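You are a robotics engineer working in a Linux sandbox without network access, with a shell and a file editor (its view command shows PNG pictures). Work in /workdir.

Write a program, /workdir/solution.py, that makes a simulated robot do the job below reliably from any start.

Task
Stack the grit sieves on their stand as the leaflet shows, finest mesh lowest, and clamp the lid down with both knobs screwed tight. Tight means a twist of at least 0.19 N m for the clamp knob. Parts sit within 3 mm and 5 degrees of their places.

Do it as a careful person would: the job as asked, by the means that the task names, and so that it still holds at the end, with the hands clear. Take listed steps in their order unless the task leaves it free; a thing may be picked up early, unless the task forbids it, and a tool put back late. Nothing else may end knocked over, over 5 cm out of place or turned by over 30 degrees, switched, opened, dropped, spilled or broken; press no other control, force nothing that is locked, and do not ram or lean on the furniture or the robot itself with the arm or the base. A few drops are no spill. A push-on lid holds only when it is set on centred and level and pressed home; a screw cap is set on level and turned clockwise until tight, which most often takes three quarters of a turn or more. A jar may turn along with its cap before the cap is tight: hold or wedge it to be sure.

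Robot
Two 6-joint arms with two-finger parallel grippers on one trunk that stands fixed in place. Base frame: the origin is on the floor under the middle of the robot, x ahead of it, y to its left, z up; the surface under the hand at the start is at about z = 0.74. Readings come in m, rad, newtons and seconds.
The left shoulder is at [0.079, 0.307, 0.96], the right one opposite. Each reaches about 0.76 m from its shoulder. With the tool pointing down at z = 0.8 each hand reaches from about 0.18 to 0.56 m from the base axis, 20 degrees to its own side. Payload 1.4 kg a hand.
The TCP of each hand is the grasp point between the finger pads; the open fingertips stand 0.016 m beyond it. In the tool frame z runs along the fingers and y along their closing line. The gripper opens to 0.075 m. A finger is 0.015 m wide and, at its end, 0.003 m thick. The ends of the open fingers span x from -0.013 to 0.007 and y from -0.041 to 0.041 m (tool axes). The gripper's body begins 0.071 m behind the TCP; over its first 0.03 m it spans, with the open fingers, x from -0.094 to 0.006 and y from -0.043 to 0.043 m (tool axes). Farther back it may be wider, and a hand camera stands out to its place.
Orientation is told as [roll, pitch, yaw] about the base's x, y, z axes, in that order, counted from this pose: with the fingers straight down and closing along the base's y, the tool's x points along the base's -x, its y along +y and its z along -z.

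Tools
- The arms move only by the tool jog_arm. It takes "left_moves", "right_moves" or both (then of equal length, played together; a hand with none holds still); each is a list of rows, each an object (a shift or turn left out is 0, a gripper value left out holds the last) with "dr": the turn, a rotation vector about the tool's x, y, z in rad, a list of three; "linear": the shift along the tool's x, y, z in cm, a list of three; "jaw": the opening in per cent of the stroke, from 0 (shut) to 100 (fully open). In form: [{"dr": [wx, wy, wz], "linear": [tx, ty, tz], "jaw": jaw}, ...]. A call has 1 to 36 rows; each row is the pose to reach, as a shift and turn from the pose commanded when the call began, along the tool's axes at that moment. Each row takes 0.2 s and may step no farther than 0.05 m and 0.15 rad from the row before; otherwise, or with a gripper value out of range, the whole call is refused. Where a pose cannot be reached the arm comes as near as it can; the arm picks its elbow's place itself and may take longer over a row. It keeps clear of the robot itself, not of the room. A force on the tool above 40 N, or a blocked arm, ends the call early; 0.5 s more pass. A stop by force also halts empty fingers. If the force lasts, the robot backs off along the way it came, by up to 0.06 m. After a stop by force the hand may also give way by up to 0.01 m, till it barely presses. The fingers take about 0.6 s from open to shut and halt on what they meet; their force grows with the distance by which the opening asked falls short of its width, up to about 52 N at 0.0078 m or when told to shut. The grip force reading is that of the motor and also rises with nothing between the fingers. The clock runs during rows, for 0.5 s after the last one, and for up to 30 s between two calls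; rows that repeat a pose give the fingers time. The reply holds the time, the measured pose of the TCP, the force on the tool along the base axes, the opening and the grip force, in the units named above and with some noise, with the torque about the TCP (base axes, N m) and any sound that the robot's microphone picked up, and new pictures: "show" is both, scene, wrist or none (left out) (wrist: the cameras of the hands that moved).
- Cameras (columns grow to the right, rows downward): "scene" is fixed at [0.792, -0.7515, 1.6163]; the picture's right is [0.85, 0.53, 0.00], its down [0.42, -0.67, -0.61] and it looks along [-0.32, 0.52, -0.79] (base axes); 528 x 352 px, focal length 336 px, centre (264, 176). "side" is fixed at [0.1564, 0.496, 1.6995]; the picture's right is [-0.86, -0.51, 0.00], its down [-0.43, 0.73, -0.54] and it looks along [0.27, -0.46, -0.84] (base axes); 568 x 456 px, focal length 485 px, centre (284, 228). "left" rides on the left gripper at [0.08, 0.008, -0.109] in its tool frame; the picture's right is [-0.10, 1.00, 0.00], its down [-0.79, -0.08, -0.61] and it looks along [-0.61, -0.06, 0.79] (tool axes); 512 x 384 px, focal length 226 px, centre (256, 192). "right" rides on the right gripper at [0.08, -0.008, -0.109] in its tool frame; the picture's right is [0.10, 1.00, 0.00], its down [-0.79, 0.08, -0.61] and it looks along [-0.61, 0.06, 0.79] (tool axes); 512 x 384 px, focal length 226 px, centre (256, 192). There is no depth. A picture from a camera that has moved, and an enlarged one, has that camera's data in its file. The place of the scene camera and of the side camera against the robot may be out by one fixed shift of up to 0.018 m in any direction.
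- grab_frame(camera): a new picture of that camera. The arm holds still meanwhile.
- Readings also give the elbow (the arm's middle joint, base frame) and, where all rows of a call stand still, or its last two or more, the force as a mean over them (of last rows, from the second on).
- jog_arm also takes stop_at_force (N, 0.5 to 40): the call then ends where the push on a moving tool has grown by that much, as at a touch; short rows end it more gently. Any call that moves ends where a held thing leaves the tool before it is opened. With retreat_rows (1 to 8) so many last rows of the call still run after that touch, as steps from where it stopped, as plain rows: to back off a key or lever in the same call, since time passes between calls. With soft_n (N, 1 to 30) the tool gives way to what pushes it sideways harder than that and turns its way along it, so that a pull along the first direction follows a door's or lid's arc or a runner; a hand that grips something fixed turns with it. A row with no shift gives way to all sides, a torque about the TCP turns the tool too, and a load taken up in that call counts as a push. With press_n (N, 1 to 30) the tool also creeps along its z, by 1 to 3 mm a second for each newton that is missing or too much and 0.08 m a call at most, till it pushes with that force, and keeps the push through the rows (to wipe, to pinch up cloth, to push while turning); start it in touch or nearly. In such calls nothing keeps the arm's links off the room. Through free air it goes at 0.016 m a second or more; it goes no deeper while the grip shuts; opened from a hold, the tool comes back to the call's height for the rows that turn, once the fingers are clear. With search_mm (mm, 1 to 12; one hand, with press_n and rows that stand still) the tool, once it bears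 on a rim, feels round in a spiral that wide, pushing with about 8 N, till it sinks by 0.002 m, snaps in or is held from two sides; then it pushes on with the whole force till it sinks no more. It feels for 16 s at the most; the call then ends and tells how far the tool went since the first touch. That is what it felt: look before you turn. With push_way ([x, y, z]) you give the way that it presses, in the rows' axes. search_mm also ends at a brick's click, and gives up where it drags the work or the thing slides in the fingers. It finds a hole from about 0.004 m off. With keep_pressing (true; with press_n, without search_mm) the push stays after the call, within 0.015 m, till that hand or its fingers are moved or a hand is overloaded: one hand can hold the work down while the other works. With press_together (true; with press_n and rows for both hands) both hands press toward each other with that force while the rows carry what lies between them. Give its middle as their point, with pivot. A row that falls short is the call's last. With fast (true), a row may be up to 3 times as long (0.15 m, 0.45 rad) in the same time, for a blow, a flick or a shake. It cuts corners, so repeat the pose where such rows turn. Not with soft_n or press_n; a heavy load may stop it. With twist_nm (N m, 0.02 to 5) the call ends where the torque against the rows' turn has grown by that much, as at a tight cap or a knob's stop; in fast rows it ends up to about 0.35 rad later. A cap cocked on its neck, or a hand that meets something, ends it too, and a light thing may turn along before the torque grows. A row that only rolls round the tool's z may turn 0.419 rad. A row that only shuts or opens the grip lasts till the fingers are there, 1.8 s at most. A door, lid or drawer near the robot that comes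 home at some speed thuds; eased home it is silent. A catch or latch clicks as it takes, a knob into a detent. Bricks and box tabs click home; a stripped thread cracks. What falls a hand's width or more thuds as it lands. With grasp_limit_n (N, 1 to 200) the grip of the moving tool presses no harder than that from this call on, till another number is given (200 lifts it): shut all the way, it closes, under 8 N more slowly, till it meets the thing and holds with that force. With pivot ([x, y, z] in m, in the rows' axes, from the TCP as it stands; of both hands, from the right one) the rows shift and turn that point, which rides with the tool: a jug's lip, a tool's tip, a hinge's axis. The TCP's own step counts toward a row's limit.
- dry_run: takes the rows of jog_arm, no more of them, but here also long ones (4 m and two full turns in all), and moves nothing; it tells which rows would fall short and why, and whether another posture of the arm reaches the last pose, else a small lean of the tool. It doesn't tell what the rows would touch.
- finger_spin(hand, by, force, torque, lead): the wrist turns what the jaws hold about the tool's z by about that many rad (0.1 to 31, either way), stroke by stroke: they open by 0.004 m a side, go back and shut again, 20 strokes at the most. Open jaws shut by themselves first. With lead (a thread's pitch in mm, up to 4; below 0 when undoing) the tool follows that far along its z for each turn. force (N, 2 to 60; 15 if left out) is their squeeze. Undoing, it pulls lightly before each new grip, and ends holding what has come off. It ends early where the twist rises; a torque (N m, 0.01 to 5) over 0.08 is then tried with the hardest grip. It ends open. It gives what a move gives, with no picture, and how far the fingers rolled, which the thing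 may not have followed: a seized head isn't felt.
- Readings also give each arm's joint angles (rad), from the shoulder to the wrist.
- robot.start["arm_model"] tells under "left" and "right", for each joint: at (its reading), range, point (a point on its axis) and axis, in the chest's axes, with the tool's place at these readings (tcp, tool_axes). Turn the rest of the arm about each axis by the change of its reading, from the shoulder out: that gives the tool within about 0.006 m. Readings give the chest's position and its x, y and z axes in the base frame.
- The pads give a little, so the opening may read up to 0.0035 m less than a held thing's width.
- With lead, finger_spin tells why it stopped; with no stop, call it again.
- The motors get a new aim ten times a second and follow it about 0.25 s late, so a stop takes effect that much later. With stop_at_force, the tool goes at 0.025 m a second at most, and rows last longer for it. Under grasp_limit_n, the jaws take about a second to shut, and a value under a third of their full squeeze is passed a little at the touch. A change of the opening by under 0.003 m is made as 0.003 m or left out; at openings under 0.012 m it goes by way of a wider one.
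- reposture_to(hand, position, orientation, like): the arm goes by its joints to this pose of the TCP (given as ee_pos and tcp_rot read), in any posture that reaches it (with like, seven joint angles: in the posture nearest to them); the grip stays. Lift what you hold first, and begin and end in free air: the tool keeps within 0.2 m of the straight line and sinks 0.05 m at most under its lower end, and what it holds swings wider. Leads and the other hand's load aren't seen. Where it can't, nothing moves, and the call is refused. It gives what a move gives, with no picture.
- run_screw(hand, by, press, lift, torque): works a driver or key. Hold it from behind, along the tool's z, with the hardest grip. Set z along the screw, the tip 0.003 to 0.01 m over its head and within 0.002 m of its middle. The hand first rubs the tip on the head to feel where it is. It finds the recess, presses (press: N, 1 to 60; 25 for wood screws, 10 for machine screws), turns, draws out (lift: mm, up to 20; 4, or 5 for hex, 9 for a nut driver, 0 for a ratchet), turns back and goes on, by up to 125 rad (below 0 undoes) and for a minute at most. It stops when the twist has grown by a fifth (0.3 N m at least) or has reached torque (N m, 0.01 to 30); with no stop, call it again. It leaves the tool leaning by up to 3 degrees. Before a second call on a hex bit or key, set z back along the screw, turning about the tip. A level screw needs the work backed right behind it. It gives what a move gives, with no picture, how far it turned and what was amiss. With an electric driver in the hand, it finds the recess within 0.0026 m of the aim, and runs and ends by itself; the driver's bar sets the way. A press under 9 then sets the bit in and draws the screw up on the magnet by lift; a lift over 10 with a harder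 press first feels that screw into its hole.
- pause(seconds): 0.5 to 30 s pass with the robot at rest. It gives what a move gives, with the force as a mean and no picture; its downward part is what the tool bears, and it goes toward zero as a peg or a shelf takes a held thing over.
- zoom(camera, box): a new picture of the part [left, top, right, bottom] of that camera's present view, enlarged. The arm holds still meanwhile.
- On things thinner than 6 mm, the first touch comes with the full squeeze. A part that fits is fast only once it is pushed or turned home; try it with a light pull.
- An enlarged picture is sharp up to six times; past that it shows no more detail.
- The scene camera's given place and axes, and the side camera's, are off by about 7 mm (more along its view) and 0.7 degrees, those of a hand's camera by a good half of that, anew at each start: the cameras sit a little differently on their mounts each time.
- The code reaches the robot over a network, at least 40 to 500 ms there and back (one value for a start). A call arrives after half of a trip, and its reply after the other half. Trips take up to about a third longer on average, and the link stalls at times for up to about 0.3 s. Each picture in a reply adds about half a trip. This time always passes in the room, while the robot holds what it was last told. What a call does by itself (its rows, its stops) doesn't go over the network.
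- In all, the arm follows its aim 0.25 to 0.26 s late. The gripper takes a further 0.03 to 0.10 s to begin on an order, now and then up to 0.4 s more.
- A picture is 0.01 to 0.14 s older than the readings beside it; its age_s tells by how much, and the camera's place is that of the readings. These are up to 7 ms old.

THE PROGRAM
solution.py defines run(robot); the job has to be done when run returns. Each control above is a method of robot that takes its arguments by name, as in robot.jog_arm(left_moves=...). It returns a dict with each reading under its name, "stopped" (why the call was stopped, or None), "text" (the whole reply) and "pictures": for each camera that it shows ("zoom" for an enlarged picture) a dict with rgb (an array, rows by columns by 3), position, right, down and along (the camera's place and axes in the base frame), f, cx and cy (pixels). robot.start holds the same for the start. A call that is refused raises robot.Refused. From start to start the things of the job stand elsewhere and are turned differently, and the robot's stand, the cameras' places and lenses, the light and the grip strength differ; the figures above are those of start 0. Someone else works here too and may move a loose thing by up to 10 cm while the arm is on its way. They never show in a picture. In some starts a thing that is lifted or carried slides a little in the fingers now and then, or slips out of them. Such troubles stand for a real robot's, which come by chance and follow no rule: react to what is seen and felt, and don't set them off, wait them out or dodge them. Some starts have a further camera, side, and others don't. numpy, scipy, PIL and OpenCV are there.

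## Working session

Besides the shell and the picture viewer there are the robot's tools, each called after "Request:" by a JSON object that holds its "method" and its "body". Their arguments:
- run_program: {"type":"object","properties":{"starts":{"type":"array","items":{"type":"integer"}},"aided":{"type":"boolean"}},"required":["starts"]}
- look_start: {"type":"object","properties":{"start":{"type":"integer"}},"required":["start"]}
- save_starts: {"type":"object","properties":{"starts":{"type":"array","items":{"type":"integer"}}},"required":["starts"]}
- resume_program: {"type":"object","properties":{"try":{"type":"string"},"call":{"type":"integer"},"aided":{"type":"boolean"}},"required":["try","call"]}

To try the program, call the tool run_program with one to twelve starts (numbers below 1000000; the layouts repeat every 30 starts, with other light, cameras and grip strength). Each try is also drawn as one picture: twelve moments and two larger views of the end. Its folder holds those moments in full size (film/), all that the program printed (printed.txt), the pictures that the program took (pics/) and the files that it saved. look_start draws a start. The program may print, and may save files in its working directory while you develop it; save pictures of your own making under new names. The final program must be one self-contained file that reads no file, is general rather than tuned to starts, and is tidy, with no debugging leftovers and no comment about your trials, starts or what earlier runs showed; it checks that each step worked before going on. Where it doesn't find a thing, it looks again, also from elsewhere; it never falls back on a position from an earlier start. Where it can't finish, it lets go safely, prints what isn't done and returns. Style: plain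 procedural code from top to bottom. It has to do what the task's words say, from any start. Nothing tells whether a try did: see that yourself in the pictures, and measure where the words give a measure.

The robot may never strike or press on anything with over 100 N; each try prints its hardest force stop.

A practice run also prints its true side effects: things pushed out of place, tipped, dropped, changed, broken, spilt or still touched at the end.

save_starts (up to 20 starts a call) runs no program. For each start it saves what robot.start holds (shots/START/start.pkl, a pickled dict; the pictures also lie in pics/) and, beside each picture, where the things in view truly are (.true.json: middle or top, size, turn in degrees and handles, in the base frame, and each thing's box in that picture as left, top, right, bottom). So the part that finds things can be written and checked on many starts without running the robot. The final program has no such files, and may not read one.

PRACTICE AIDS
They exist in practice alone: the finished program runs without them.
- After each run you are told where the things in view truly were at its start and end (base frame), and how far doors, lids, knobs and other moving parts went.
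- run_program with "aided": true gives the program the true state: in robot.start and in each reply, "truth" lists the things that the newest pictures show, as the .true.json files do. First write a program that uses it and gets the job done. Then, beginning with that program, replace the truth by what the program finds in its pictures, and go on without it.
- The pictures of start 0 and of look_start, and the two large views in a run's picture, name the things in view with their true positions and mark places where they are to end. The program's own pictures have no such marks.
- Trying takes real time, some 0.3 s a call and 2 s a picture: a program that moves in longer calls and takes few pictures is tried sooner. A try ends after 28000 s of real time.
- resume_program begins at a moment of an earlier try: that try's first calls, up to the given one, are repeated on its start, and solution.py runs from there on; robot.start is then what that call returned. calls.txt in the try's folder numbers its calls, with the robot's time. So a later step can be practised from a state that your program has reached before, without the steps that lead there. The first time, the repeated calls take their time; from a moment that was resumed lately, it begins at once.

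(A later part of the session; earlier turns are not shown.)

```bash
cd /workdir/dev && wc -l src/*.py && cat src/70_survey.py && cat x8.py
```

```text
  183 src/10_kin.py
   57 src/20_shapes.py
  208 src/30_vision.py
  224 src/40_find.py
  303 src/50_plan.py
  131 src/60_move.py
  148 src/70_survey.py
  271 src/80_handle.py
   99 src/90_tighten.py
   36 src/95_run.py
 1660 total


# ---------------------------------------------------------------- surveying the table

ROUND_PARTS = ['pan', 'collar', 'lid', 'knob', 'knob'] + 4 * ['frame'] + [c + ' insert' for c in ('red', 'yellow', 'green', 'blue')]
LOOKOUTS = ((35, 0.36, 1.04, 18, 0), (15, 0.36, 1.04, 22, -45), (0, 0.45, 1.04, 32, 0), (-20, 0.36, 1.04, 22, 45),
            (-40, 0.36, 1.04, 20, 0), (-25, 0.2, 1.03, 6, 0), (20, 0.2, 1.03, 6, 0))
MORE_LOOKOUTS = ((55, 0.3, 1.04, 12, 0), (25, 0.44, 1.04, 30, 10), (0, 0.3, 1.04, 12, 0), (-25, 0.44, 1.04, 30, -10),
                 (-55, 0.28, 1.04, 12, 0), (-10, 0.3, 1.04, 8, -70), (0, 0.3, 1.04, 8, 70))
HALVES = (0, 0, 272, 204), (240, 0, 512, 204)
LEANS = [expm([tilt * np.cos(a), tilt * np.sin(a), 0]) for tilt, count in ((0, 1), (0.25, 6), (0.5, 10), (0.75, 12))
         for a in np.arange(count) * 2 * np.pi / count]
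YAWS = rot(2, np.radians(np.arange(0, 180, 6)))


def find_eye(job, arm):
    """Measure where the camera sits on the tool from the open fingers in its picture; returns whether that worked."""
    fit = locate(make_view(shoot(job, arm, (156, 125, 356, 275)).picture), OPEN_FINGERS, inv(arm.lens.T), 0.003, 0.008, 0.006)
    trace('eye', arm.hand, fit and fit.score, fit and 1000 * (inv(fit.T) - arm.lens.T)[:3, 3])  #dev
    if fit and fit.score > 0.55:
        arm.eye = inv(fit.T)
    return arm.eye is not arm.lens.T


def build_map(job, shots):
    """Find the things in the survey's pictures and calibrate the arms by them; returns the names that are missing."""
    job.sightings = []
    for shot in shots:
        for name, fit in shot.found:
            add_sighting(job, shot, name, fit)
    gather(job, ROUND_PARTS, 0.06)
    calibrate(job, (60, 30, 15, 8, 4))
    job.things = gather(job, ROUND_PARTS, 0.015)
    calibrate(job)
    for name in ('stand', 'bar', 'leaflet'):
        T = find_flat(map(view_of, shots), name)
        if T is not None:
            thing = new_spot(name, T)
            for shot in shots:
                fit = locate(view_of(shot), SHAPES[name], inv(camera_of(shot)) @ T, 0.004, 0.004, 0.025)
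                if fit and fit.share > 0.35 and fit.score > 0.3:
                    add_sighting(job, shot, name, fit, thing)
            job.things += [thing] if job.sightings and job.sightings[-1].spot is thing else []
    calibrate(job)
    missing = ROUND_PARTS + ['stand', 'bar', 'leaflet']
    for thing in job.things:
        if sum(s.score for s in job.sightings if s.spot is thing) > 0.5:
            missing.remove(thing.name)
    return missing


def survey(job):
    """Look over the table with both hands, again from other places if something is missing; returns what still is."""
    for arm in job.arms:
        go(job, arm, perch(arm, -np.degrees(arm.q[0]), 0.22, 1.03, 12), STROKE)
    shots = []
    for lookouts in (LOOKOUTS, MORE_LOOKOUTS):
        for arm in job.arms:
            for lookout in lookouts:
                if travel(job, arm, perch(arm, *lookout)) and (arm.eye is not arm.lens.T or find_eye(job, arm)):
                    for box in HALVES:
                        shots.append(shoot(job, arm, box))
                        shots[-1].found = find_round(view_of(shots[-1]), sorted(set(ROUND_PARTS)))
        missing = build_map(job, shots)
        if not missing:
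            break
    names = [thing.name for thing in job.things]
    missing = [name for name in missing if name != 'leaflet' and names.count(name) < max(ROUND_PARTS.count(name), 1)]
    if not missing:
        job.stand = job.things[names.index('stand')]
        job.area = cv2.convexHull(np.float32([thing.T[:2, 3] for thing in job.things if thing.name != 'leaflet']))
        job.sides = [block(0.6, y, TABLE + 0.14, 0, (0.4, 0.5)) for y in (job.area[..., 1].min() - 0.64, job.area[..., 1].max() + 0.64)]
    return missing


def scan(job, view):
    """Bring the map up to date with the loose parts that a wide view shows."""
    camera = camera_of(view)
    unseen = [t for t in job.things if not t.seated and t is not view.arm.part and (t.lost or on_table(t.T))]
    names = sorted({thing.name for thing in unseen})
    found = find_round(view, [name for name in names if name != 'bar'])
    T = find_flat([view], 'bar') if 'bar' in names else None
    fit = T is not None and locate(view, SHAPES['bar'], inv(camera) @ T, 0.004, 0.004, 0.04)
    if fit and fit.score > 0.5 and fit.share > 0.6:
        found.append(('bar', fit))
    found = [(name, fit) for name, fit in found if np.linalg.norm(fit.T[:3, 3]) < view.f / 600]

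    def distance(thing, fit):
        return np.linalg.norm((camera @ fit.T - thing.T)[:2, 3])

    for moved in (False, True):
        for name, fit in found:
            T, doubt = camera @ fit.T, 0.003 + 0.04 * np.linalg.norm(fit.T[:3, 3])
            there = [t for t in job.things if not t.lost and t is not view.arm.part and distance(t, fit) < min(2 * doubt, 0.04)]
            if not moved:
                owners = [t for t in unseen if t.name == name and not t.lost and distance(t, fit) < doubt
                          and (name != 'bar' or abs(np.sin(yaw_of(T) - yaw_of(t.T))) < 0.05)]
            else:
                owners = [t for t in unseen if t.name == name and (t.lost or distance(t, fit) < 0.12)
                          and all(other is t for other in there) and abs(T[2, 3] - TABLE) < 0.6 * doubt and tilt_of(T) < 0.1]
            if owners:
                thing = min(owners, key=lambda t: (not t.lost, distance(t, fit)))
                unseen = [t for t in unseen if t is not thing]
                if moved:
                    trace('MOVED', name, thing.T[:2, 3], T[:3, 3], 'score', fit.score)  #dev
                    move_spot(job, thing, upright(*T[:2, 3], TABLE, yaw_of(T)))
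                add_sighting(job, view, name, Record(**{**vars(fit), 'T': inv(camera) @ facing(thing, T, thing.T[:3, 0])}), thing)
    calibrate(job)


def find_fallen(job, view, thing, near):
    """The fits of a part that may lie on other things or lean on them, within a hand's width of the point `near`."""
    camera, shape, known = camera_of(view), shape_of(thing.name), covers_for(job, view, thing)
    if not in_sight(view, carry(inv(camera), near[None]), [])[0] or np.linalg.norm(near - camera[:3, 3]) > view.f / 700:
        return []
    view = Record(**{**vars(view), 'field': view.field.copy()})
    for other, T in known:
        for u, v in pixels(view, seen_edges(view, other, T, known)[0]):
            cv2.circle(view.field, (round(u), round(v)), 4, 0, -1)
    fits = [locate(view, shape, inv(camera) @ pose(R, near), 0.03, 0.02, 0.15) for R in (LEANS if shape.round else YAWS)]
    return [Record(score=fit.score - 0.15 * (thing.name == 'knob'), T=camera @ fit.T) for fit in fits
            if fit and fit.share > 0.6 and looks_like(view, thing.name, fit) and (camera @ fit.T)[2, 3] > TABLE - 0.008
            and not any(other is shape and np.linalg.norm((T - fit.T)[:3, 3]) < 0.015 for other, T in known)]


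def search(job, thing, arm, goal):
    """Look for a lost part: from where the arm is, then from the lookouts nearest to where it was last, or to its goal."""
    last = np.r_[thing.T[:2, 3], TABLE + 0.02]
    places, fallen = [last] + [goal[:3, 3]] * (np.linalg.norm(goal[:2, 3] - last[:2]) < 0.06), []

    def remoteness(entry):
        camera = perch(*entry) @ entry[0].eye
        return np.linalg.norm(carry(inv(camera), last) - [0, -0.1, 0.33])

    lookouts = sorted([(other, *lookout) for other in job.arms for lookout in LOOKOUTS + MORE_LOOKOUTS], key=remoteness)
    for count, entry in enumerate([None] + lookouts):
        if entry and not travel(job, entry[0], perch(*entry), STROKE):
            continue
        for view in [view_of(shoot(job, entry[0], box)) for box in HALVES] if entry else [look(job, arm)]:
            scan(job, view)
            fallen += [fit for near in places if thing.lost and count < 8 for fit in find_fallen(job, view, thing, near)]
        best = max(fallen, key=lambda fit: fit.score, default=None)
        if thing.lost and best and best.score > max(0.55 - 0.04 * count, 0.38):
            trace('FALLEN', thing.name, best.score, best.T[:3, 3], np.degrees(tilt_of(best.T)))  #dev
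            move_spot(job, thing, best.T)
        if not thing.lost:
            return True
    return False
_travel = travel; _RNG = []
def travel(job, arm, goal, jaw=None):
    if not _RNG and job.things: _RNG.append(np.random.default_rng(int(1e6 * job.stand.T[0, 3])))
    if not arm.part or _RNG[0].random() > 0.18 or not all(park(job, o) for o in job.arms if o is not arm):
        return _travel(job, arm, goal, jaw)
    way = free_way(job, arm, goal)
    if way is None: return False
    k = _RNG[0].integers(len(way)); q = motor_angles(arm, way[:k + 2]); k0 = max(0, len(q) - 36)
    if k0 and jog(job, arm, q[:k0]): return False
    trace('INJECT', arm.part.name, k, len(way))
    rows = [{'dr': logm(s[:3, :3]).tolist(), 'linear': (100 * s[:3, 3]).tolist(), **({'jaw': 100 * (grip_of(arm.part.name).width + 0.008) / STROKE} if i + k0 >= k else {})}
            for i, s in enumerate(inv(reading_pose(arm, arm.q)) @ reading_pose(arm, q[k0:]))]
    r = job.robot.jog_arm(**{arm.hand + '_moves': rows})
    note_angles(arm, joints(arm.side, inv(mount(arm.side)) @ read_pose(r, arm.hand)))
    set_jaw(job, arm, 0)
    return False
```

```bash
cd /workdir/dev && cat src/80_handle.py src/95_run.py
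```

```text
# ---------------------------------------------------------------- taking and setting down

def outline_of(thing, T):
    return carry(T, hull_points(thing.name))


def check_hold(job, view):
    """Measure how the part sits in the fingers, where it may have slid or turned; returns whether it was seen."""
    arm = view.arm
    tool, T = tool_pose(arm), held_pose(arm)
    x, y, z = inv(arm.eye)[:3, :3].T
    lever = carry(inv(arm.hold @ arm.eye), shape_of(arm.part.name).middle) - carry(inv(arm.eye), PAD)
    slides = np.array([np.r_[0.004 * x, 0, 0, 0], np.r_[0.004 * z, 0, 0, 0], 0.1 * np.r_[np.cross(y, lever), y]])
    fit = sight(job, view, arm.part, T, 0.002, 0.002, 0.03)
    slid = sight(job, view, arm.part, T, 0.001, 0.001, 0.02, slides=slides)
    if slid and (not fit or slid.score > fit.score + 0.06):
        fit = slid
    if fit:
        arm.hold = inv(facing(arm.part, fit.world, np.cross(tool[:3, 1], UP))) @ tool
    return fit is not None


def back_off(job, arm, rise):
    straight(job, arm, shifted(tool_pose(arm), UP * rise), settle=1)


def take(job, thing, move):
    """Pick the thing up as planned, coming along its axis; returns whether it is in the hand."""
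    arm, grip, name = move.arm, grip_of(thing.name), thing.name
    planned, rise, hover = thing.T, rise_at(name, thing.T), shape_of(name).height - grip.tip + 0.01
    tool, axis, flat = move.tool, planned[:3, 2], on_table(planned)
    if not travel(job, arm, shifted(tool, axis * rise), grip.opening):
        return False
    if flat:
        before = [other.T for other in job.things]
        scan(job, look(job, arm))
        if any(np.linalg.norm((other.T - T)[:3, 3]) > 0.008 for other, T in zip(job.things, before)):
            return False
    for height in (hover, 0):
        view = look(job, arm, outline_of(thing, thing.T))
        fit = sight(job, view, thing, thing.T, 0.003, 0.003, 0.02 if flat else 0.04)
        if not fit or fit.score < 0.35:
            straight(job, arm, shifted(tool, axis * rise))
            thing.lost = True
            return False
        if flat:
            add_sighting(job, view, name, fit, thing)
            calibrate(job)
        else:
            move_spot(job, thing, fit.world)
        seen = camera_of(view) @ fit.T
        turn = logm(seen[:3, :3] @ planned[:3, :3].T) * (UP if flat else 1)
        tool = nudged(move.tool, np.r_[(seen - planned)[:3, 3], turn], planned[:3, 3])
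        if height:
            straight(job, arm, shifted(tool, axis * height))
    blocked_way = straight(job, arm, shifted(tool, axis * hover), settle=0) or straight(job, arm, tool, stop_at_force=12)
    if not blocked_way:
        set_jaw(job, arm, 0)
    trace('width', 1000 * arm.width)  #dev
    if not blocked_way and 0.4 * grip.width < arm.width < grip.width + 0.004:
        arm.part, arm.hold = thing, move.hold
    else:
        set_jaw(job, arm, grip.opening)
    straight(job, arm, shifted(tool, axis * rise))
    if arm.part:
        check_hold(job, look(job, arm, outline_of(thing, held_pose(arm))))
    return arm.part is not None


def step_aside(job, arm):
    """The shortest shift of the hand from which the held bar leaves both studs in sight, or None."""
    tool = tool_pose(arm)
    view = Record(f=arm.lens.f, centre=arm.lens.centre, free=np.ones(arm.lens.size[::-1].astype(int), np.float32))
    hide_gripper(view, inv(arm.eye), arm.width)
    tips = carry(job.stand.T, np.vstack([circle(0.007, z, 8) + [x, 0, 0] for x in (-POST, POST) for z in (0.235, STUD_TOP)]))
    shifts = [side * tool[:3, 1] + back * np.cross(UP, tool[:3, 1]) + up * UP
              for side in np.arange(-0.08, 0.081, 0.01) for back in np.arange(-0.02, 0.061, 0.01) for up in (0, 0.02, 0.04)]
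    for shift in sorted(shifts, key=np.linalg.norm):
        seen = in_sight(view, carry(inv(shifted(tool, shift) @ arm.eye), tips), [(SHAPES['bar'], inv(arm.hold @ arm.eye))])
        if seen.all() and joint_room(motor_angles(arm, shifted(tool, 1.25 * shift))) > 0.02:
            return shift
    return None


def see_stand(job, arm, *doubt):
    """The stand's pose as the hand sees it from where it is, or None."""
    view = look(job, arm, carry(job.stand.T, np.array([(x, 0, z) for x in (-0.09, 0.09) for z in (0, STUD_TOP)])))
    fit = sight(job, view, job.stand, job.stand.T, *doubt)
    return fit and fit.world


def see_studs(job, arm):
    """The stand's pose, seen from a little aside because the held bar hides the studs; or None."""
    tool, shift = tool_pose(arm), step_aside(job, arm)
    trace('aside', shift)  #dev
    if shift is not None:
        if not go(job, arm, shifted(tool, 1.25 * shift)) or straight(job, arm, shifted(tool, shift), step=0.004):
            return None
    stand = see_stand(job, arm, 0.003, 0.003, 0.01)
    if stand is not None and shift is not None:
        straight(job, arm, shifted(tool, (stand - job.stand.T)[:3] @ [0, 0, SHOULDER, 1]), step=0.006)
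    return stand


def see_host(job, view, host):
    """The pose of what the held part is to sit on, or None. A stud is too thin to show its distance; the map tells that."""
    if view.arm.part.name == 'knob':
        slides = np.c_[np.diag([0.0004, 0.002, 0.0004]) @ view.arm.eye[:3, :3], np.zeros((3, 3))]
        fit = sight(job, view, host, host.T, 0.0002, 0.0002, 0.001, slides=slides)
    else:
        fit = sight(job, view, host, host.T, 0.003, 0.003, 0.01)
    return fit and fit.world


def line_up(job, arm, aim, host, offset):
    """Bring the held part just above its seat by what the camera shows; returns the pose to lower it to, or None."""
    thing, seat, grip = arm.part, inv(host.T) @ aim, grip_of(arm.part.name)
    clear = grip.sink + 0.004
    seen = see_studs(job, arm) if thing.name == 'bar' else None
    for tries in range(6):
        if not arm.part:
            return None
        view = look(job, arm, np.vstack([outline_of(thing, held_pose(arm)), outline_of(thing, aim)]))
        if not check_hold(job, view):
            return None
        seen = seen if thing.name == 'bar' else see_host(job, view, host)
        if seen is None:
            return None
        aim = upright(*((seen @ seat)[:3, 3] + offset), yaw_of(seen @ seat))
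        miss = (held_pose(arm) - aim)[:3, 3] - UP * clear
        trace('miss', np.round(1000 * miss, 1), 'tilt', np.degrees(tilt_of(held_pose(arm))), 'yaw', np.degrees(yaw_of(inv(aim) @ held_pose(arm))))  #dev
        if abs(miss[2]) < 0.003 and np.hypot(*miss[:2]) < grip.slack + 0.00015 * tries and tilt_of(held_pose(arm)) < 0.02:
            break
        if settle(job, arm, shifted(aim, UP * clear) @ arm.hold):
            return None
    return aim


def lower(job, arm, aim):
    """Lower the held part straight down to the height of `aim`; returns whether it got there level.

    A leaning hand gives way forward as it presses, so a part that catches on an edge is drawn back once, to let it slip in.
    """
    stopped = straight(job, arm, shifted(tool_pose(arm), UP * (aim - held_pose(arm))[2, 3] - UP * 0.001), step=0.004, stop_at_force=12)
    if arm.part and not stopped and held_pose(arm)[2, 3] > aim[2, 3] + 0.0025:
        trace('rock', np.round(1000 * (held_pose(arm) - aim)[:3, 3], 1))  #dev
        tool = tool_pose(arm)
        back = np.cross(UP, tool[:3, 1])
        follow(job, arm, [shifted(tool, 0.001 * (k * back - UP)) for k in (1, 2, 3, 4, 5, 6, 6, 4, 2, 1, 1, 1)])
    hidden = arm.part and 'insert' in arm.part.name and not on_table(aim)
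    if not arm.part or not (hidden or check_hold(job, look(job, arm, outline_of(arm.part, aim)))):
        return False
    trace('down', np.round(1000 * (held_pose(arm) - aim)[:3, 3], 1), 'tilt', np.degrees(tilt_of(held_pose(arm))))  #dev
    return held_pose(arm)[2, 3] < aim[2, 3] + 0.003 and tilt_of(held_pose(arm)) < 0.04


def centre(job, arm):
    """Draw the top of the stack, by the ring in the hand, onto the stand's axis: the play of its joints adds up."""
    stand, T = see_stand(job, arm, 0.002, 0.001, 0.003), held_pose(arm)
    lean = np.zeros(3) if stand is None else (carry(stand, UP * (T[2, 3] - TABLE)) - T[:3, 3]) * [1, 1, 0]
    trace('lean', 1000 * lean)  #dev
    if np.linalg.norm(lean) > 0.0008:
        settle(job, arm, shifted(tool_pose(arm), lean * min(1, 0.0025 / np.linalg.norm(lean)) + UP * 0.0007))


def check_seat(job, arm, thing, aim):
    """Look at a part that was let go, from higher up if in doubt, and note where it is; returns whether it is at `aim`."""
    for rise in (rise_at(thing.name, aim), 0.04):
        back_off(job, arm, rise)
        view = look(job, arm, outline_of(thing, aim))
        fit = sight(job, view, thing, aim, 0.003, 0.003, 0.04)
        there = (fit is not None and np.linalg.norm((fit.world - aim)[:2, 3]) < 0.006 and tilt_of(fit.world) < 0.055
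                 and fit.world[2, 3] < aim[2, 3] + 0.0035)
        if there and fit.score > 0.4:
            break
    if not fit:
        thing.lost = True
    elif not there:
        trace('NOT SEATED')  #dev
        move_spot(job, thing, fit.world)
    elif 'insert' not in thing.name or on_table(aim):
        add_sighting(job, view, thing.name, fit, thing)
        calibrate(job)
    return there


def put(job, arm, place, host=None, ahead=0.0, aside=0.0):
    """Set the held part down at the place, lined up with its host if it has one; returns whether it was let go there."""
    thing, grip, rise = arm.part, grip_of(arm.part.name), rise_at(arm.part.name, place)
    ease, tools = rate(job, arm, thing, place, arm.hold[None])
    if ease.max() == -np.inf or not travel(job, arm, shifted(tools[0, ease.argmax()], UP * rise)):
        return False
    aim = tools[0, ease.argmax()] @ inv(arm.hold)
    if host:
        y, z = tool_pose(arm)[:3, 1:3].T
        aim = line_up(job, arm, aim, host, ahead * np.cross(y, UP) + aside * y - 0.0022 * z * [1, 1, 0] * (thing.name == 'knob'))
    else:
        check_hold(job, look(job, arm, outline_of(thing, held_pose(arm))))
        straight(job, arm, shifted(aim, UP * 0.012) @ arm.hold, stop_at_force=12)
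    stages = (0.018, 0) if host and thing.name == 'bar' else (0,)
    if aim is None or not all(arm.part and lower(job, arm, shifted(aim, UP * stage)) for stage in stages):
        back_off(job, arm, place[2, 3] + rise - held_pose(arm)[2, 3])
        return False
    if host and thing.name in ('frame', 'collar', 'lid'):
        centre(job, arm)
        aim = upright(*held_pose(arm)[:2, 3], aim[2, 3])
    arm.part = None
    set_jaw(job, arm, grip.opening)
    move_spot(job, thing, upright(*aim[:2, 3], place[2, 3], yaw_of(aim)))
    thing.seated = check_seat(job, arm, thing, aim) and host is not None
    return True


def put_aside(job, arm):
    """Set the held part down at a free place nearby; returns whether the hand is empty."""
    thing = arm.part
    places = sorted(rests(job, thing), key=lambda T: (not on_table(T), np.linalg.norm((T - held_pose(arm))[:2, 3])))
    for T in [T for T in places if rate(job, arm, thing, T, arm.hold[None])[0].max() > 0][:5]:
        if arm.part:
            put(job, arm, T)
    return arm.part is None


def drag(job, bar):
    """Turn the bar on the table with the fingertips; returns whether there was a way to."""
    way = best_drag(job, bar)
    if way.merit == -np.inf or not travel(job, way.arm, shifted(way.first, UP * 0.07), 0):
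        return False
    if not straight(job, way.arm, way.first, stop_at_force=8):
        straight(job, way.arm, way.last, stop_at_force=8)
    back_off(job, way.arm, 0.07)
    bar.lost = True
    return search(job, bar, way.arm, bar.T)


def let_go(job, arm):
    """Empty the hand: at a free place if one can be reached, else by lowering the part until it touches."""
    if arm.part and not put_aside(job, arm):
        straight(job, arm, shifted(tool_pose(arm), UP * (TABLE - held_pose(arm)[2, 3])), stop_at_force=6)
        arm.part = None
        set_jaw(job, arm, min(arm.width + 0.016, STROKE))
        back_off(job, arm, 0.06)


def bring(job, thing, host, x, z):
    """Seat the thing on its host, at x along the stand and z above the table; returns whether it sits there."""
    arm, failed = job.arms[0], []
    for _ in range(14):
        checkpoint(job)  #dev
        goal = upright(*carry(host.T, np.array([x, 0, 0]))[:2], TABLE + z, yaw_of(host.T))
        if thing.seated or thing.lost and not search(job, thing, arm, goal):
            break
        move = next_move(job, thing, goal, failed)
        if move is None:
            if thing.name == 'bar' and on_table(thing.T) and drag(job, thing):
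                continue
            break
        arm = move.arm
        if not take(job, thing, move):
            failed += [move] * (not thing.lost)
            continue
        for ahead, aside in (0, 0), (1, 0), (-1, 0), (0, 1), (0, -1), (2, 0), (-2, 0):
            if arm.part:
                put(job, arm, move.place, host if move.place is goal else None,
                    ahead * (0.0025 if thing.name == 'bar' else 0.0014), aside * 0.0012)
        failed += [move] * (arm.part is not None)
        if arm.part and not put_aside(job, arm):
            break
    return thing.seated


# ---------------------------------------------------------------- the job

# Each step: the part, its place along the stand, and the height of its foot above the table.
STEPS = [('pan', 0, BASE)] + [step for level, colour in enumerate(('red', 'yellow', 'green', 'blue')) for step in (
    ('frame', 0, 0.042 + 0.028 * level), (colour + ' insert', 0, 0.05 + 0.028 * level))] + [
    ('collar', 0, 0.154), ('lid', 0, 0.19), ('bar', 0, SHOULDER)] + [('knob', x, KNOB_SEAT + THREAD) for x in (-POST, POST)]


def assemble(job):
    """Do the steps in order; returns what could not be done, or None."""
    missing = not job.things and survey(job)
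    if missing:
        return 'could not find: ' + ', '.join(missing)
    for name, x, z in STEPS[len(job.stack):STOP]:
        thing = min((t for t in job.things if t.name == name and not t.seated),
                    key=lambda t: np.linalg.norm((t.T - job.stand.T)[:2, 3]))
        rings = [t for t in job.stack if 'insert' not in t.name]
        if not bring(job, thing, job.stand if name in ('pan', 'bar', 'knob') else rings[-1], x, z):
            return 'could not seat the ' + name
        job.stack.append(thing)
    loose = [knob for knob in job.stack if knob.name == 'knob' and not tighten(job, knob)]
    return f'{len(loose)} of the knobs could not be tightened' if loose else None


def run(robot):
    job = Record(robot=robot, arms=[new_arm(robot.start, 'left', -1.0), new_arm(robot.start, 'right', 1.0)],
                 things=[], stack=[], sightings=[], sides=[])
    job = restored(job)  #dev
    trouble = assemble(job)
    checkpoint(job)  #dev
    for arm in job.arms:
        let_go(job, arm)
        park(job, arm)
    print('Not done: ' + trouble if trouble else 'The sieves are stacked and clamped.')
```

```bash
cd /workdir/dev && cat src/10_kin.py src/20_shapes.py src/30_vision.py
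```

```text
from itertools import product
from types import SimpleNamespace as Record

import cv2
import numpy as np
from scipy import ndimage
from scipy.linalg import block_diag
from scipy.spatial.transform import Rotation

TABLE = 0.74
UP = np.array([0.0, 0.0, 1.0])


# ---------------------------------------------------------------- poses

def rot(axis, angle):
    """Rotation matrices about a coordinate axis, for one angle or an array of them."""
    R = np.zeros(np.shape(angle) + (3, 3))
    i, j = (axis + 1) % 3, (axis + 2) % 3
    R[..., axis, axis] = 1
    R[..., i, i] = R[..., j, j] = np.cos(angle)
    R[..., j, i] = np.sin(angle)
    R[..., i, j] = -R[..., j, i]
    return R


def expm(v):
    return Rotation.from_rotvec(v).as_matrix()


def logm(R):
    return Rotation.from_matrix(R).as_rotvec()


def pose(R, p):
    T = np.zeros(np.broadcast_shapes(np.shape(R)[:-2], np.shape(p)[:-1]) + (4, 4))
    T[..., :3, :3], T[..., :3, 3], T[..., 3, 3] = R, p, 1
    return T


def inv(T):
    return np.linalg.inv(T)


def carry(T, points):
    return points @ T[:3, :3].T + T[:3, 3]


def shifted(T, shift):
    return pose(T[..., :3, :3], T[..., :3, 3] + shift)


def nudged(T, step, pivot):
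    """T turned by step[3:] about the pivot and shifted by step[:3]."""
    turn = expm(step[3:])
    return pose(turn @ T[:3, :3], pivot + turn @ (T[:3, 3] - pivot) + step[:3])


def upright(x, y, z=TABLE, yaw=0.0):
    return pose(rot(2, yaw), [x, y, z])


def yaw_of(T):
    return np.arctan2(T[1, 0], T[0, 0])


def tilt_of(T):
    return np.arccos(np.clip(T[2, 2], -1, 1))


# ---------------------------------------------------------------- the arms

DOWN = np.diag([-1.0, 1.0, -1.0])
Q_LOW = np.array([-2.0, -1.535, 0.035, -1.535, 0.035, -2.059])
Q_HIGH = np.array([2.0, 2.059, 3.054, 1.535, 3.106, 2.059])
UPPER, FORE, FORE_BEND, WRIST = 0.264, np.hypot(0.06, 0.245), np.arctan2(0.06, 0.245), 0.074
TCP_OFFSET = np.array([0.044, 0.0, 0.1663])
SAG = np.array([0.0058, 0.0045, 0.007])
PLAY, STROKE = 0.0026, 0.075
# An arm's errors: six joint offsets, shift and turn of its mount, shift and turn of its camera.
USUAL_ERROR = -0.014 * np.eye(18)[10]
ERROR_SD = np.array([0.01] * 3 + [0.03] * 3 + [0.004] * 3 + [0.005, 0.006, 0.002] + [0.0005] * 3 + [0.006] * 3)


def tool_rotation(yaw, pitch):
    """Fingers closing level, leaning by `pitch` from straight down toward the heading `yaw`."""
    return rot(2, yaw) @ rot(1, -np.asarray(pitch)) @ DOWN


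def links(side, q):
    """Frames of the upper arm, forearm, wrist and tool on the arm's mount, for one set of joint angles or many."""
    R1 = rot(2, side * q[..., 0])
    R2 = R1 @ rot(1, q[..., 1])
    R3 = R2 @ rot(1, q[..., 2])
    R4 = R3 @ rot(1, q[..., 3])
    R6 = R4 @ rot(0, side * (q[..., 4] - np.pi / 2)) @ rot(2, side * q[..., 5])
    shoulder = 0.02 * R1[..., 0]
    elbow = shoulder + UPPER * R2[..., 2]
    wrist = elbow + R3 @ [-0.06, 0, 0.245]
    return pose(R2, shoulder), pose(R3, elbow), pose(R4, wrist), pose(R6, wrist + WRIST * R4[..., 2] + R6 @ TCP_OFFSET)


def joints(side, T):
    """Elbow-up joint angles for tool poses on the arm's mount."""
    R = T[..., :3, :3]
    hub = T[..., :3, 3] - R @ TCP_OFFSET
    heading = np.arctan2(hub[..., 1], hub[..., 0])
    M = rot(2, -heading) @ R
    swing = -np.arcsin(np.clip(M[..., 1, 2], -1, 1))
    pitch = np.arctan2(M[..., 0, 2], M[..., 2, 2]) % (2 * np.pi)
    roll = np.arctan2(M[..., 1, 0], M[..., 1, 1])
    r = np.hypot(hub[..., 0], hub[..., 1]) - 0.02 - WRIST * np.sin(pitch)
    z = hub[..., 2] - WRIST * np.cos(pitch)
    bend = np.arccos(np.clip((r * r + z * z - UPPER ** 2 - FORE ** 2) / (2 * UPPER * FORE), -1, 1))
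    lift = np.arctan2(r, z) - np.arctan2(FORE * np.sin(bend), UPPER + FORE * np.cos(bend))
    bend = bend + FORE_BEND
    return np.stack([side * heading, lift, bend, pitch - lift - bend, side * swing + np.pi / 2, side * roll], -1)


def joint_room(q):
    """How far joint angles are from the nearest limit or a stretched elbow; below 0 is out of reach."""
    return np.minimum(np.minimum(q - Q_LOW, Q_HIGH - q).min(-1), (q[..., 2] - FORE_BEND - 0.2) / 2)


def mount(side, error=np.zeros(18)):
    return pose(expm(error[9:12]), error[6:9] + [0.06, -0.3 * side, 0.96])


def give(q, error, play):
    """How far the links stand from what their motors read."""
    offset = np.zeros(q.shape) + error[:6]
    offset[..., 0] += play
    offset[..., 1:4] += SAG * np.sin(np.cumsum(q[..., 1:4], -1))
    return offset


def true_links(arm, q):
    return [mount(arm.side, arm.error) @ T for T in links(arm.side, q + give(q, arm.error, arm.play))]


def tool_pose(arm):
    return true_links(arm, arm.q)[3]


def held_pose(arm):
    return tool_pose(arm) @ inv(arm.hold)


def camera_poses(arm, q, play, error):
    tool = mount(arm.side, error) @ links(arm.side, q + give(q, error, play))[3]
    return tool @ pose(expm(error[15:]), error[12:15]) @ arm.eye


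def motor_angles(arm, T):
    """The joint readings that bring the true tool to the poses T."""
    q = joints(arm.side, inv(mount(arm.side, arm.error)) @ T)
    return q - give(q, arm.error, arm.play)


def read_pose(reply, hand):
    return pose(Rotation.from_euler('xyz', reply[hand + '_tcp_rot']).as_matrix() @ DOWN, reply[hand + '_ee_pos'])


def picture_pose(picture):
    return pose(Rotation.from_matrix(np.array([picture['right'], picture['down'], picture['along']]).T).as_matrix(),
                picture['position'])


def new_arm(start, hand, side):
    """`lens` is the hand camera as it is given, `eye` its measured pose on the tool, `hold` the tool's pose on a held part."""
    tool, picture = read_pose(start, hand), start['pictures'][hand]
    lens = Record(T=inv(tool) @ picture_pose(picture), f=picture['f'], centre=np.array([picture['cx'], picture['cy']]),
                  size=2 * np.array([picture['cx'], picture['cy']]))
    return Record(hand=hand, side=side, q=joints(side, inv(mount(side)) @ tool), error=USUAL_ERROR, play=0.0,
                  lens=lens, eye=lens.T, width=STROKE, parked=False, part=None, hold=None)


def reading_pose(arm, q):
    return mount(arm.side) @ links(arm.side, q)[3]


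def note_angles(arm, q):
    arm.play, arm.q = np.clip(arm.play - (q[0] - arm.q[0]), -PLAY, PLAY), q


# ---------------------------------------------------------------- the shapes of things

def turned(*profile, at=0.0):
    """A solid of revolution from its closed (radius, height) profile in mm, outer side going up."""
    return Record(at=np.array([at, 0.0, 0.0]), profile=np.array(profile, float) / 1000)


def polyline(*points):
    return list(zip(np.array(points[:-1]) / 1000, np.array(points[1:]) / 1000))


def circle(radius, z, count=40):
    a = (np.arange(count) + 0.5) * 2 * np.pi / count
    return np.c_[radius * np.cos(a), radius * np.sin(a), np.full(count, z)]


def new_shape(height, radius, solids=(), lines=(), box=None, skin=None, middle=None):
    """`lines` are straight edges, `box` hides what is behind it, and at `skin` the colour is read."""
    return Record(height=height, radius=radius, solids=solids, lines=lines, box=box, skin=skin, round=not lines,
                  middle=UP * (0.8 * height if middle is None else middle))


def slab(x, y, top):
    edges = [line for z in (0, top) for line in polyline((x, y, z), (-x, y, z), (-x, -y, z), (x, -y, z), (x, y, z))]
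    return {'lines': edges, 'box': np.array([[-x, -y, 0], [x, y, top]]) / 1000}


POST, SHOULDER, STUD_TOP, BASE, SPIGOT = 0.078, 0.221, 0.246, 0.016, 0.008
FOOT = (37.5, 0), (38.4, 1.2), (38.4, 8), (42, 8)
SHAPES = {
    'pan': new_shape(0.034, 0.042, [turned((0, 0), (41, 0), (42, 1), (42, 34), (40.2, 34), (39.2, 33), (39.2, 4), (0, 4))],
                     skin=circle(0.0391, 0.022)),
    'frame': new_shape(0.036, 0.042, [turned(*FOOT, (42, 36), (40.2, 36), (39.2, 35), (39.2, 8), (33, 8), (33, 7.5),
                                             (35.5, 7.5), (35.5, 0))], skin=circle(0.0391, 0.024)),
    'collar': new_shape(0.044, 0.042, [turned(*FOOT, (42, 44), (40.2, 44), (39.2, 43), (39.2, 8.2), (35.3, 8.2), (35.3, 0))],
                        skin=circle(0.0391, 0.03)),
    'insert': new_shape(0.024, 0.0385, [turned((38.5, 0), (38.5, 12.5), (35, 12.5), (35, 0)),
                                        turned((0, 2), (7, 2), (7, 23), (6, 24), (0, 24))],
                        skin=np.vstack([circle(0.0368, 0.0125), circle(0.003, 0.024, 10)]), middle=0.014),
    'lid': new_shape(0.03, 0.042, [turned((0, 0), *FOOT, (42, 10.5), (41, 11.5), (13, 11.5), (13, 29), (12, 30), (0, 30))],
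                     skin=circle(0.007, 0.03), middle=0.015),
    'knob': new_shape(0.015, 0.013, [turned((8, 0), (8, 5), (12.8, 5), (12.8, 15), (4.2, 15), (4.2, 0))],
                      skin=circle(0.0085, 0.015)),
    'bar': new_shape(0.012, 0.095, [turned((4.75, z), (0, z), at=x) for x in (-POST, POST) for z in (0, 12)], **slab(95, 11.85, 12),
                     skin=circle(0.006, 0.012) * [10, 1, 1]),
    'stand': new_shape(STUD_TOP, 0.1, [turned((48, 16), (48, 23), (44.6, 23), (42.6, 21), (42.6, 16))]
                       + [turned((0, 16), (7.5, 16), (7.5, 221), (4, 221), (4, 244), (2.8, 246), (0, 246), at=x)
                          for x in (-POST, POST)], **slab(100, 60, 16), skin=circle(0.054, BASE), middle=0.05),
    'point': new_shape(0.0, 0.0),
    'leaflet': new_shape(0.265, 0.21, middle=0.03,
                         lines=polyline((0, 210, 265), (-96, 210, 0), (-96, -210, 0), (0, -210, 265)))}
OPEN_FINGERS = new_shape(0.016, 0.04, middle=0.0, lines=[
    line for s in (-1, 1) for line in polyline(
        (-28.3, 37.5 * s, -10), (-7.7, 37.5 * s, 16), (4.2, 37.5 * s, 16), (4.8, 40.1 * s, 16), (5.2, 44.7 * s, -11.9),
        (5.1, 55 * s, -36.4))])


# ---------------------------------------------------------------- fitting a shape to a picture

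def blocked(shape, points, eye):
    """Which of the points the shape hides from the eye (all in the shape's frame)."""
    ray = eye - points
    ray /= np.linalg.norm(ray, axis=1)[:, None]
    hit = np.zeros(len(points), bool)
    with np.errstate(all='ignore'):
        for solid in shape.solids:
            p = points - solid.at
            a, b, c = (ray[:, :2] ** 2).sum(1), (p[:, :2] * ray[:, :2]).sum(1), (p[:, :2] ** 2).sum(1)
            for (r0, z0), (r1, z1) in zip(solid.profile, np.roll(solid.profile, -1, 0)):
                if z0 == z1:
                    t = (z0 - p[:, 2]) / ray[:, 2]
                    r = np.sqrt(a * t * t + 2 * b * t + c)
                    hit |= (t > 4e-4) & (r > min(r0, r1)) & (r < max(r0, r1))
                elif r0 or r1:
                    k = (r1 - r0) / (z1 - z0)
                    m, n = r0 + k * (p[:, 2] - z0), k * ray[:, 2]
                    qa, qb, qc = a - n * n, b - m * n, c - m * m
                    root = np.sqrt(qb * qb - qa * qc)
                    for t in ((-qb - root) / qa, (-qb + root) / qa):
                        z = p[:, 2] + t * ray[:, 2]
                        hit |= (t > 4e-4) & (z > min(z0, z1)) & (z < max(z0, z1))
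        if shape.box is not None:
            t = (shape.box[:, None] - points) / ray
            hit |= t.max(0).min(1) > np.maximum(t.min(0).max(1), 0) + 4e-4
    return hit


def outline(shape, eye, spacing):
    """Points and directions of the edges of a shape that are seen from the eye; short edges get extra points."""
    points, ways, lines = [], [], list(shape.lines)
    for solid in shape.solids:
        e = eye - solid.at
        for (r, z), (r1, z1) in zip(solid.profile, np.roll(solid.profile, -1, 0)):
            if r > 0:
                ring = circle(r, z, max(24, int(2 * np.pi * r / spacing)))
                points.append(solid.at + ring)
                ways.append(np.cross(UP, ring) / r)
            if r == r1 and z1 > z and 0 < r < np.hypot(*e[:2]):
                for a in np.arctan2(e[1], e[0]) + np.array([-1, 1]) * np.arccos(r / np.hypot(*e[:2])):
                    foot = solid.at + [r * np.cos(a), r * np.sin(a), z]
                    lines.append((foot, foot + UP * (z1 - z)))
    for a, b in lines:
        length = np.linalg.norm(b - a)
        count = max(2, int(min(length, np.sqrt(0.03 * length)) / spacing))
        points.append(a + np.outer((np.arange(count) + 0.5) / count, b - a))
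        ways.append(np.tile((b - a) / length, (count, 1)))
    points, ways = np.vstack(points), np.vstack(ways)
    seen = ~blocked(shape, points, eye)
    return points[seen], ways[seen]


def pixels(view, points):
    """Picture coordinates of points given in the camera's frame."""
    return points[..., :2] / np.maximum(points[..., 2:], 1e-3) * view.f + view.centre


def sample(image, uv):
    uv = uv.astype(np.float32)
    return cv2.remap(image, uv[..., 0], uv[..., 1], cv2.INTER_LINEAR, borderMode=cv2.BORDER_CONSTANT)


def gradients(rgb):
    """Colour gradients against the local brightness."""
    smooth = cv2.GaussianBlur(rgb, (0, 0), 0.7)
    level = cv2.GaussianBlur(smooth, (0, 0), 8) + 25
    return [cv2.Scharr(smooth, cv2.CV_32F, i, 1 - i) / 32 / level for i in (1, 0)]


def edge_field(gx, gy, grain):
    """Thin edges as vectors of twice their angle, so that dark-to-light equals light-to-dark."""
    xx, yy, xy = (gx * gx).sum(2), (gy * gy).sum(2), (gx * gy).sum(2)
    size, angle = xx + yy, 0.5 * np.arctan2(2 * xy, xx - yy)
    grid = np.dstack(np.meshgrid(np.arange(gx.shape[1]), np.arange(gx.shape[0])))
    step = np.dstack([np.cos(angle), np.sin(angle)])
    crest = (size >= sample(size, grid + step)) & (size >= sample(size, grid - step))
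    return (np.dstack([xx - yy, 2 * xy]) * (crest / (size + (5 * grain) ** 2))[..., None]).astype(np.float32)


def make_view(picture):
    rgb = np.asarray(picture['rgb'], np.float32)
    gx, gy = gradients(rgb)
    grain = float(np.clip(np.sqrt(np.percentile((gx * gx + gy * gy).sum(2), 35)), 0.003, 0.02))
    return Record(rgb=rgb, f=picture['f'], centre=np.array([picture['cx'], picture['cy']]) - 0.5, gx=gx, gy=gy, grain=grain,
                  field=edge_field(gx, gy, grain), free=np.pad(np.ones(np.array(rgb.shape[:2]) - 4, np.float32), 2))


def hide_gripper(view, tool, opening):
    """Mark the gripper's own pixels as not free; `tool` is its pose in the camera's frame."""
    tip = [(x, y, 16) for x in (-8, 5) for y in (0, 2.6)]
    waist = [(x, y, -12) for x in (-30, 5.2) for y in (0, 7.2)]
    root = [(x, y, -58) for x in (-70, 5.2) for y in (0, 27)]
    rail = [(x, y, z) for x in (-94, 8) for y in (-46, 46) for z in (-55, -100)]
    pieces = [(np.array(piece) / 1000 + [0, opening / 2, 0]) * [1, s, 1] for piece in (tip + waist, waist + root) for s in (-1, 1)]
    pad = 0.0015 * np.vstack([np.eye(3), -np.eye(3)])
    for piece in pieces + [np.array(rail) / 1000]:
        uv = pixels(view, carry(tool, (piece[:, None] + pad).reshape(-1, 3)))
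        cv2.fillConvexPoly(view.free, cv2.convexHull(np.round(uv).astype(np.int32)), 0)


def in_sight(view, points, covers):
    """Which points of the camera's frame are in the picture and not behind the gripper or a (shape, pose) of `covers`."""
    keep = (points[:, 2] > 0.03) & (sample(view.free, pixels(view, points)[None])[0] > 0.99)
    for shape, T in covers:
        keep &= ~blocked(shape, carry(inv(T), points), inv(T)[:3, 3])
    return keep


def seen_edges(view, shape, T, covers):
    """Visible edge points of a shape at T in the camera's frame, their picture normals, and their share of all."""
    eye = inv(T)[:3, 3]
    points, ways = outline(shape, eye, 4 * np.linalg.norm(eye - shape.middle) / view.f)
    points, ways = carry(T, points), ways @ T[:3, :3].T
    keep = in_sight(view, points, covers)
    along = pixels(view, points + 1e-4 * ways) - pixels(view, points)
    normals = along[:, ::-1] * [1, -1] / np.maximum(np.linalg.norm(along, axis=1), 1e-9)[:, None]
    return points[keep], normals[keep], keep.mean()


def slopes(view, points, normals, pivot):
    """How many pixels each edge moves across itself for a shift and for a turn about the pivot."""
    slope = np.c_[normals, -(normals * points[:, :2]).sum(1) / points[:, 2]] * view.f / points[:, 2:]
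    return np.c_[slope, np.cross(points - pivot, slope)]


def sweep(view, points, normals, steps, pivot, blur):
    """How well the edge points match the picture after each step of shift and turn."""
    pick = np.linspace(0, len(points) - 1, min(len(points), 200)).astype(int)
    nx, ny = normals[pick].T
    points = (points[pick] - pivot) @ expm(-steps[:, 3:]) + (pivot + steps[:, None, :3])
    found = sample(cv2.GaussianBlur(view.field * view.free[..., None], (0, 0), blur) * (2.5 * blur), pixels(view, points))
    return np.clip(found[..., 0] * (nx * nx - ny * ny) + found[..., 1] * 2 * nx * ny, -0.3, 0.9).mean(1)


def crests(view, uv, normals, reach):
    """Offsets and strengths of the picture's edges across each model edge."""
    steps = np.arange(-reach, reach + 0.1, 0.5)
    line = uv[:, None] + normals[:, None] * steps[None, :, None]
    along = normals[:, None, ::-1] * [1, -1]
    gx, gy = (sum(sample(g, line + k * along) for k in (-1.5, 0, 1.5)) / 3 for g in (view.gx, view.gy))
    nx, ny = normals[:, 0, None, None], normals[:, 1, None, None]
    across, aslant = np.linalg.norm(gx * nx + gy * ny, axis=2), np.linalg.norm(gx * ny - gy * nx, axis=2)
    a, b, c = across[:, :-2], across[:, 1:-1], across[:, 2:]
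    around = (np.roll(across, 5, 1) + np.roll(across, -5, 1))[:, 1:-1] / 2
    power = np.maximum(b - 1.5 * aslant[:, 1:-1] - 0.4 * np.minimum(around, b), 0)
    strength = ((b > a) & (b >= c)) * power ** 2 / (power ** 2 + (2.5 * view.grain) ** 2)
    offset = steps[1:-1] + 0.25 * np.clip((a - c) / np.minimum(a - 2 * b + c, -1e-9), -2, 2)
    best = np.argsort(-strength, axis=1)[:, :6]
    return np.take_along_axis(offset, best, 1), np.take_along_axis(strength, best, 1)


def refine(view, shape, T, guess, prior, covers):
    """Pull the shape's edges onto the picture's, from T; `prior` weighs the distance from `guess`."""
    for reach, widths, tries in ((9, (1.2, 0.9, 0.7), 60), (4, (0.8, 0.6, 0.5, 0.5), 1)):
        points, normals, share = seen_edges(view, shape, T, covers)
        if len(points) < 15:
            return None
        offset, strength = crests(view, pixels(view, points), normals, reach)
        pivot = carry(T, shape.middle)
        J = slopes(view, points, normals, pivot)
        bias = np.r_[pivot - carry(guess, shape.middle), logm(T[:3, :3] @ guess[:3, :3].T)]
        spread = np.linalg.cholesky(inv(J.T @ J / len(J) / 1.3 ** 2 + prior))
        steps = np.random.default_rng(1).normal(size=(tries, 6)) @ spread.T
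        steps[0] = 0
        for i, width in enumerate(np.repeat(widths, 3)):
            miss = offset[None] - (steps @ J.T)[..., None]
            vote = strength * np.exp(-0.5 * (miss / width) ** 2)
            score = vote.max(2).mean(1)
            merit = score - 0.004 * (((bias + steps) @ prior) * (bias + steps)).sum(1)
            if i in (3, 6):
                keep = np.argsort(-merit)[:8]
                steps, miss, vote = steps[keep], miss[keep], vote[keep]
            vote *= min(1.0, 60 / len(J)) / width ** 2 / (vote.sum(2, keepdims=True) + 0.15)
            info = (J.T[None] * vote.sum(2)[:, None]) @ J
            pull = (vote * miss).sum(2) @ J - (bias + steps) @ prior
            steps = steps + np.linalg.solve(info + prior, pull[..., None])[..., 0]
        best = np.argmax(merit)
        T = nudged(T, steps[best], pivot)
    return Record(T=T, score=score[best], merit=merit[best], info=info[best], share=share, f=view.f)


def locate(view, shape, guess, across, along, turn, covers=(), slides=np.zeros((0, 6))):
    """The best fit of a shape near its guessed pose in the camera's frame, or None.

    The guess is good to `across` and `along` the line of sight and to the angle `turn`. Three `slides`, each a shift
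    and a turn about the shape's middle, tell in what further ways it may be off.
    """
    points, normals, _ = seen_edges(view, shape, guess, covers)
    if len(points) < 15:
        return None
    middle = carry(guess, shape.middle)
    ray = middle / np.linalg.norm(middle)
    right = np.cross([0, 1, 0], ray) / np.hypot(ray[0], ray[2])
    ways = np.vstack([slides, block_diag([across * right, across * np.cross(ray, right), along * ray], turn * np.eye(3))])
    reach = np.percentile(abs(slopes(view, points, normals, middle) @ ways[:3].T), 90, axis=0) + 0.1
    spacing = max(2, np.cbrt(np.prod(5 * reach + 2) / 12000))
    grid = np.stack(np.meshgrid(*[np.arange(-int(2.5 / s), int(2.5 / s) + 1) * s for s in np.maximum(spacing / reach, 0.1)],
                                indexing='ij'), -1)
    steps = grid.reshape(-1, 3) @ ways[:3]
    match = sweep(view, points, normals, steps, middle, 0.7 * spacing).reshape(grid.shape[:3])
    tops = np.flatnonzero((match == ndimage.maximum_filter(match, 3)) & (match >= 0.6 * match.max()))
    fits = [refine(view, shape, nudged(guess, steps[i], middle), guess, inv(ways.T @ ways), covers)
            for i in tops[np.argsort(-match.ravel()[tops])[:3]]]
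    return max(filter(None, fits), key=lambda fit: fit.merit, default=None)
```

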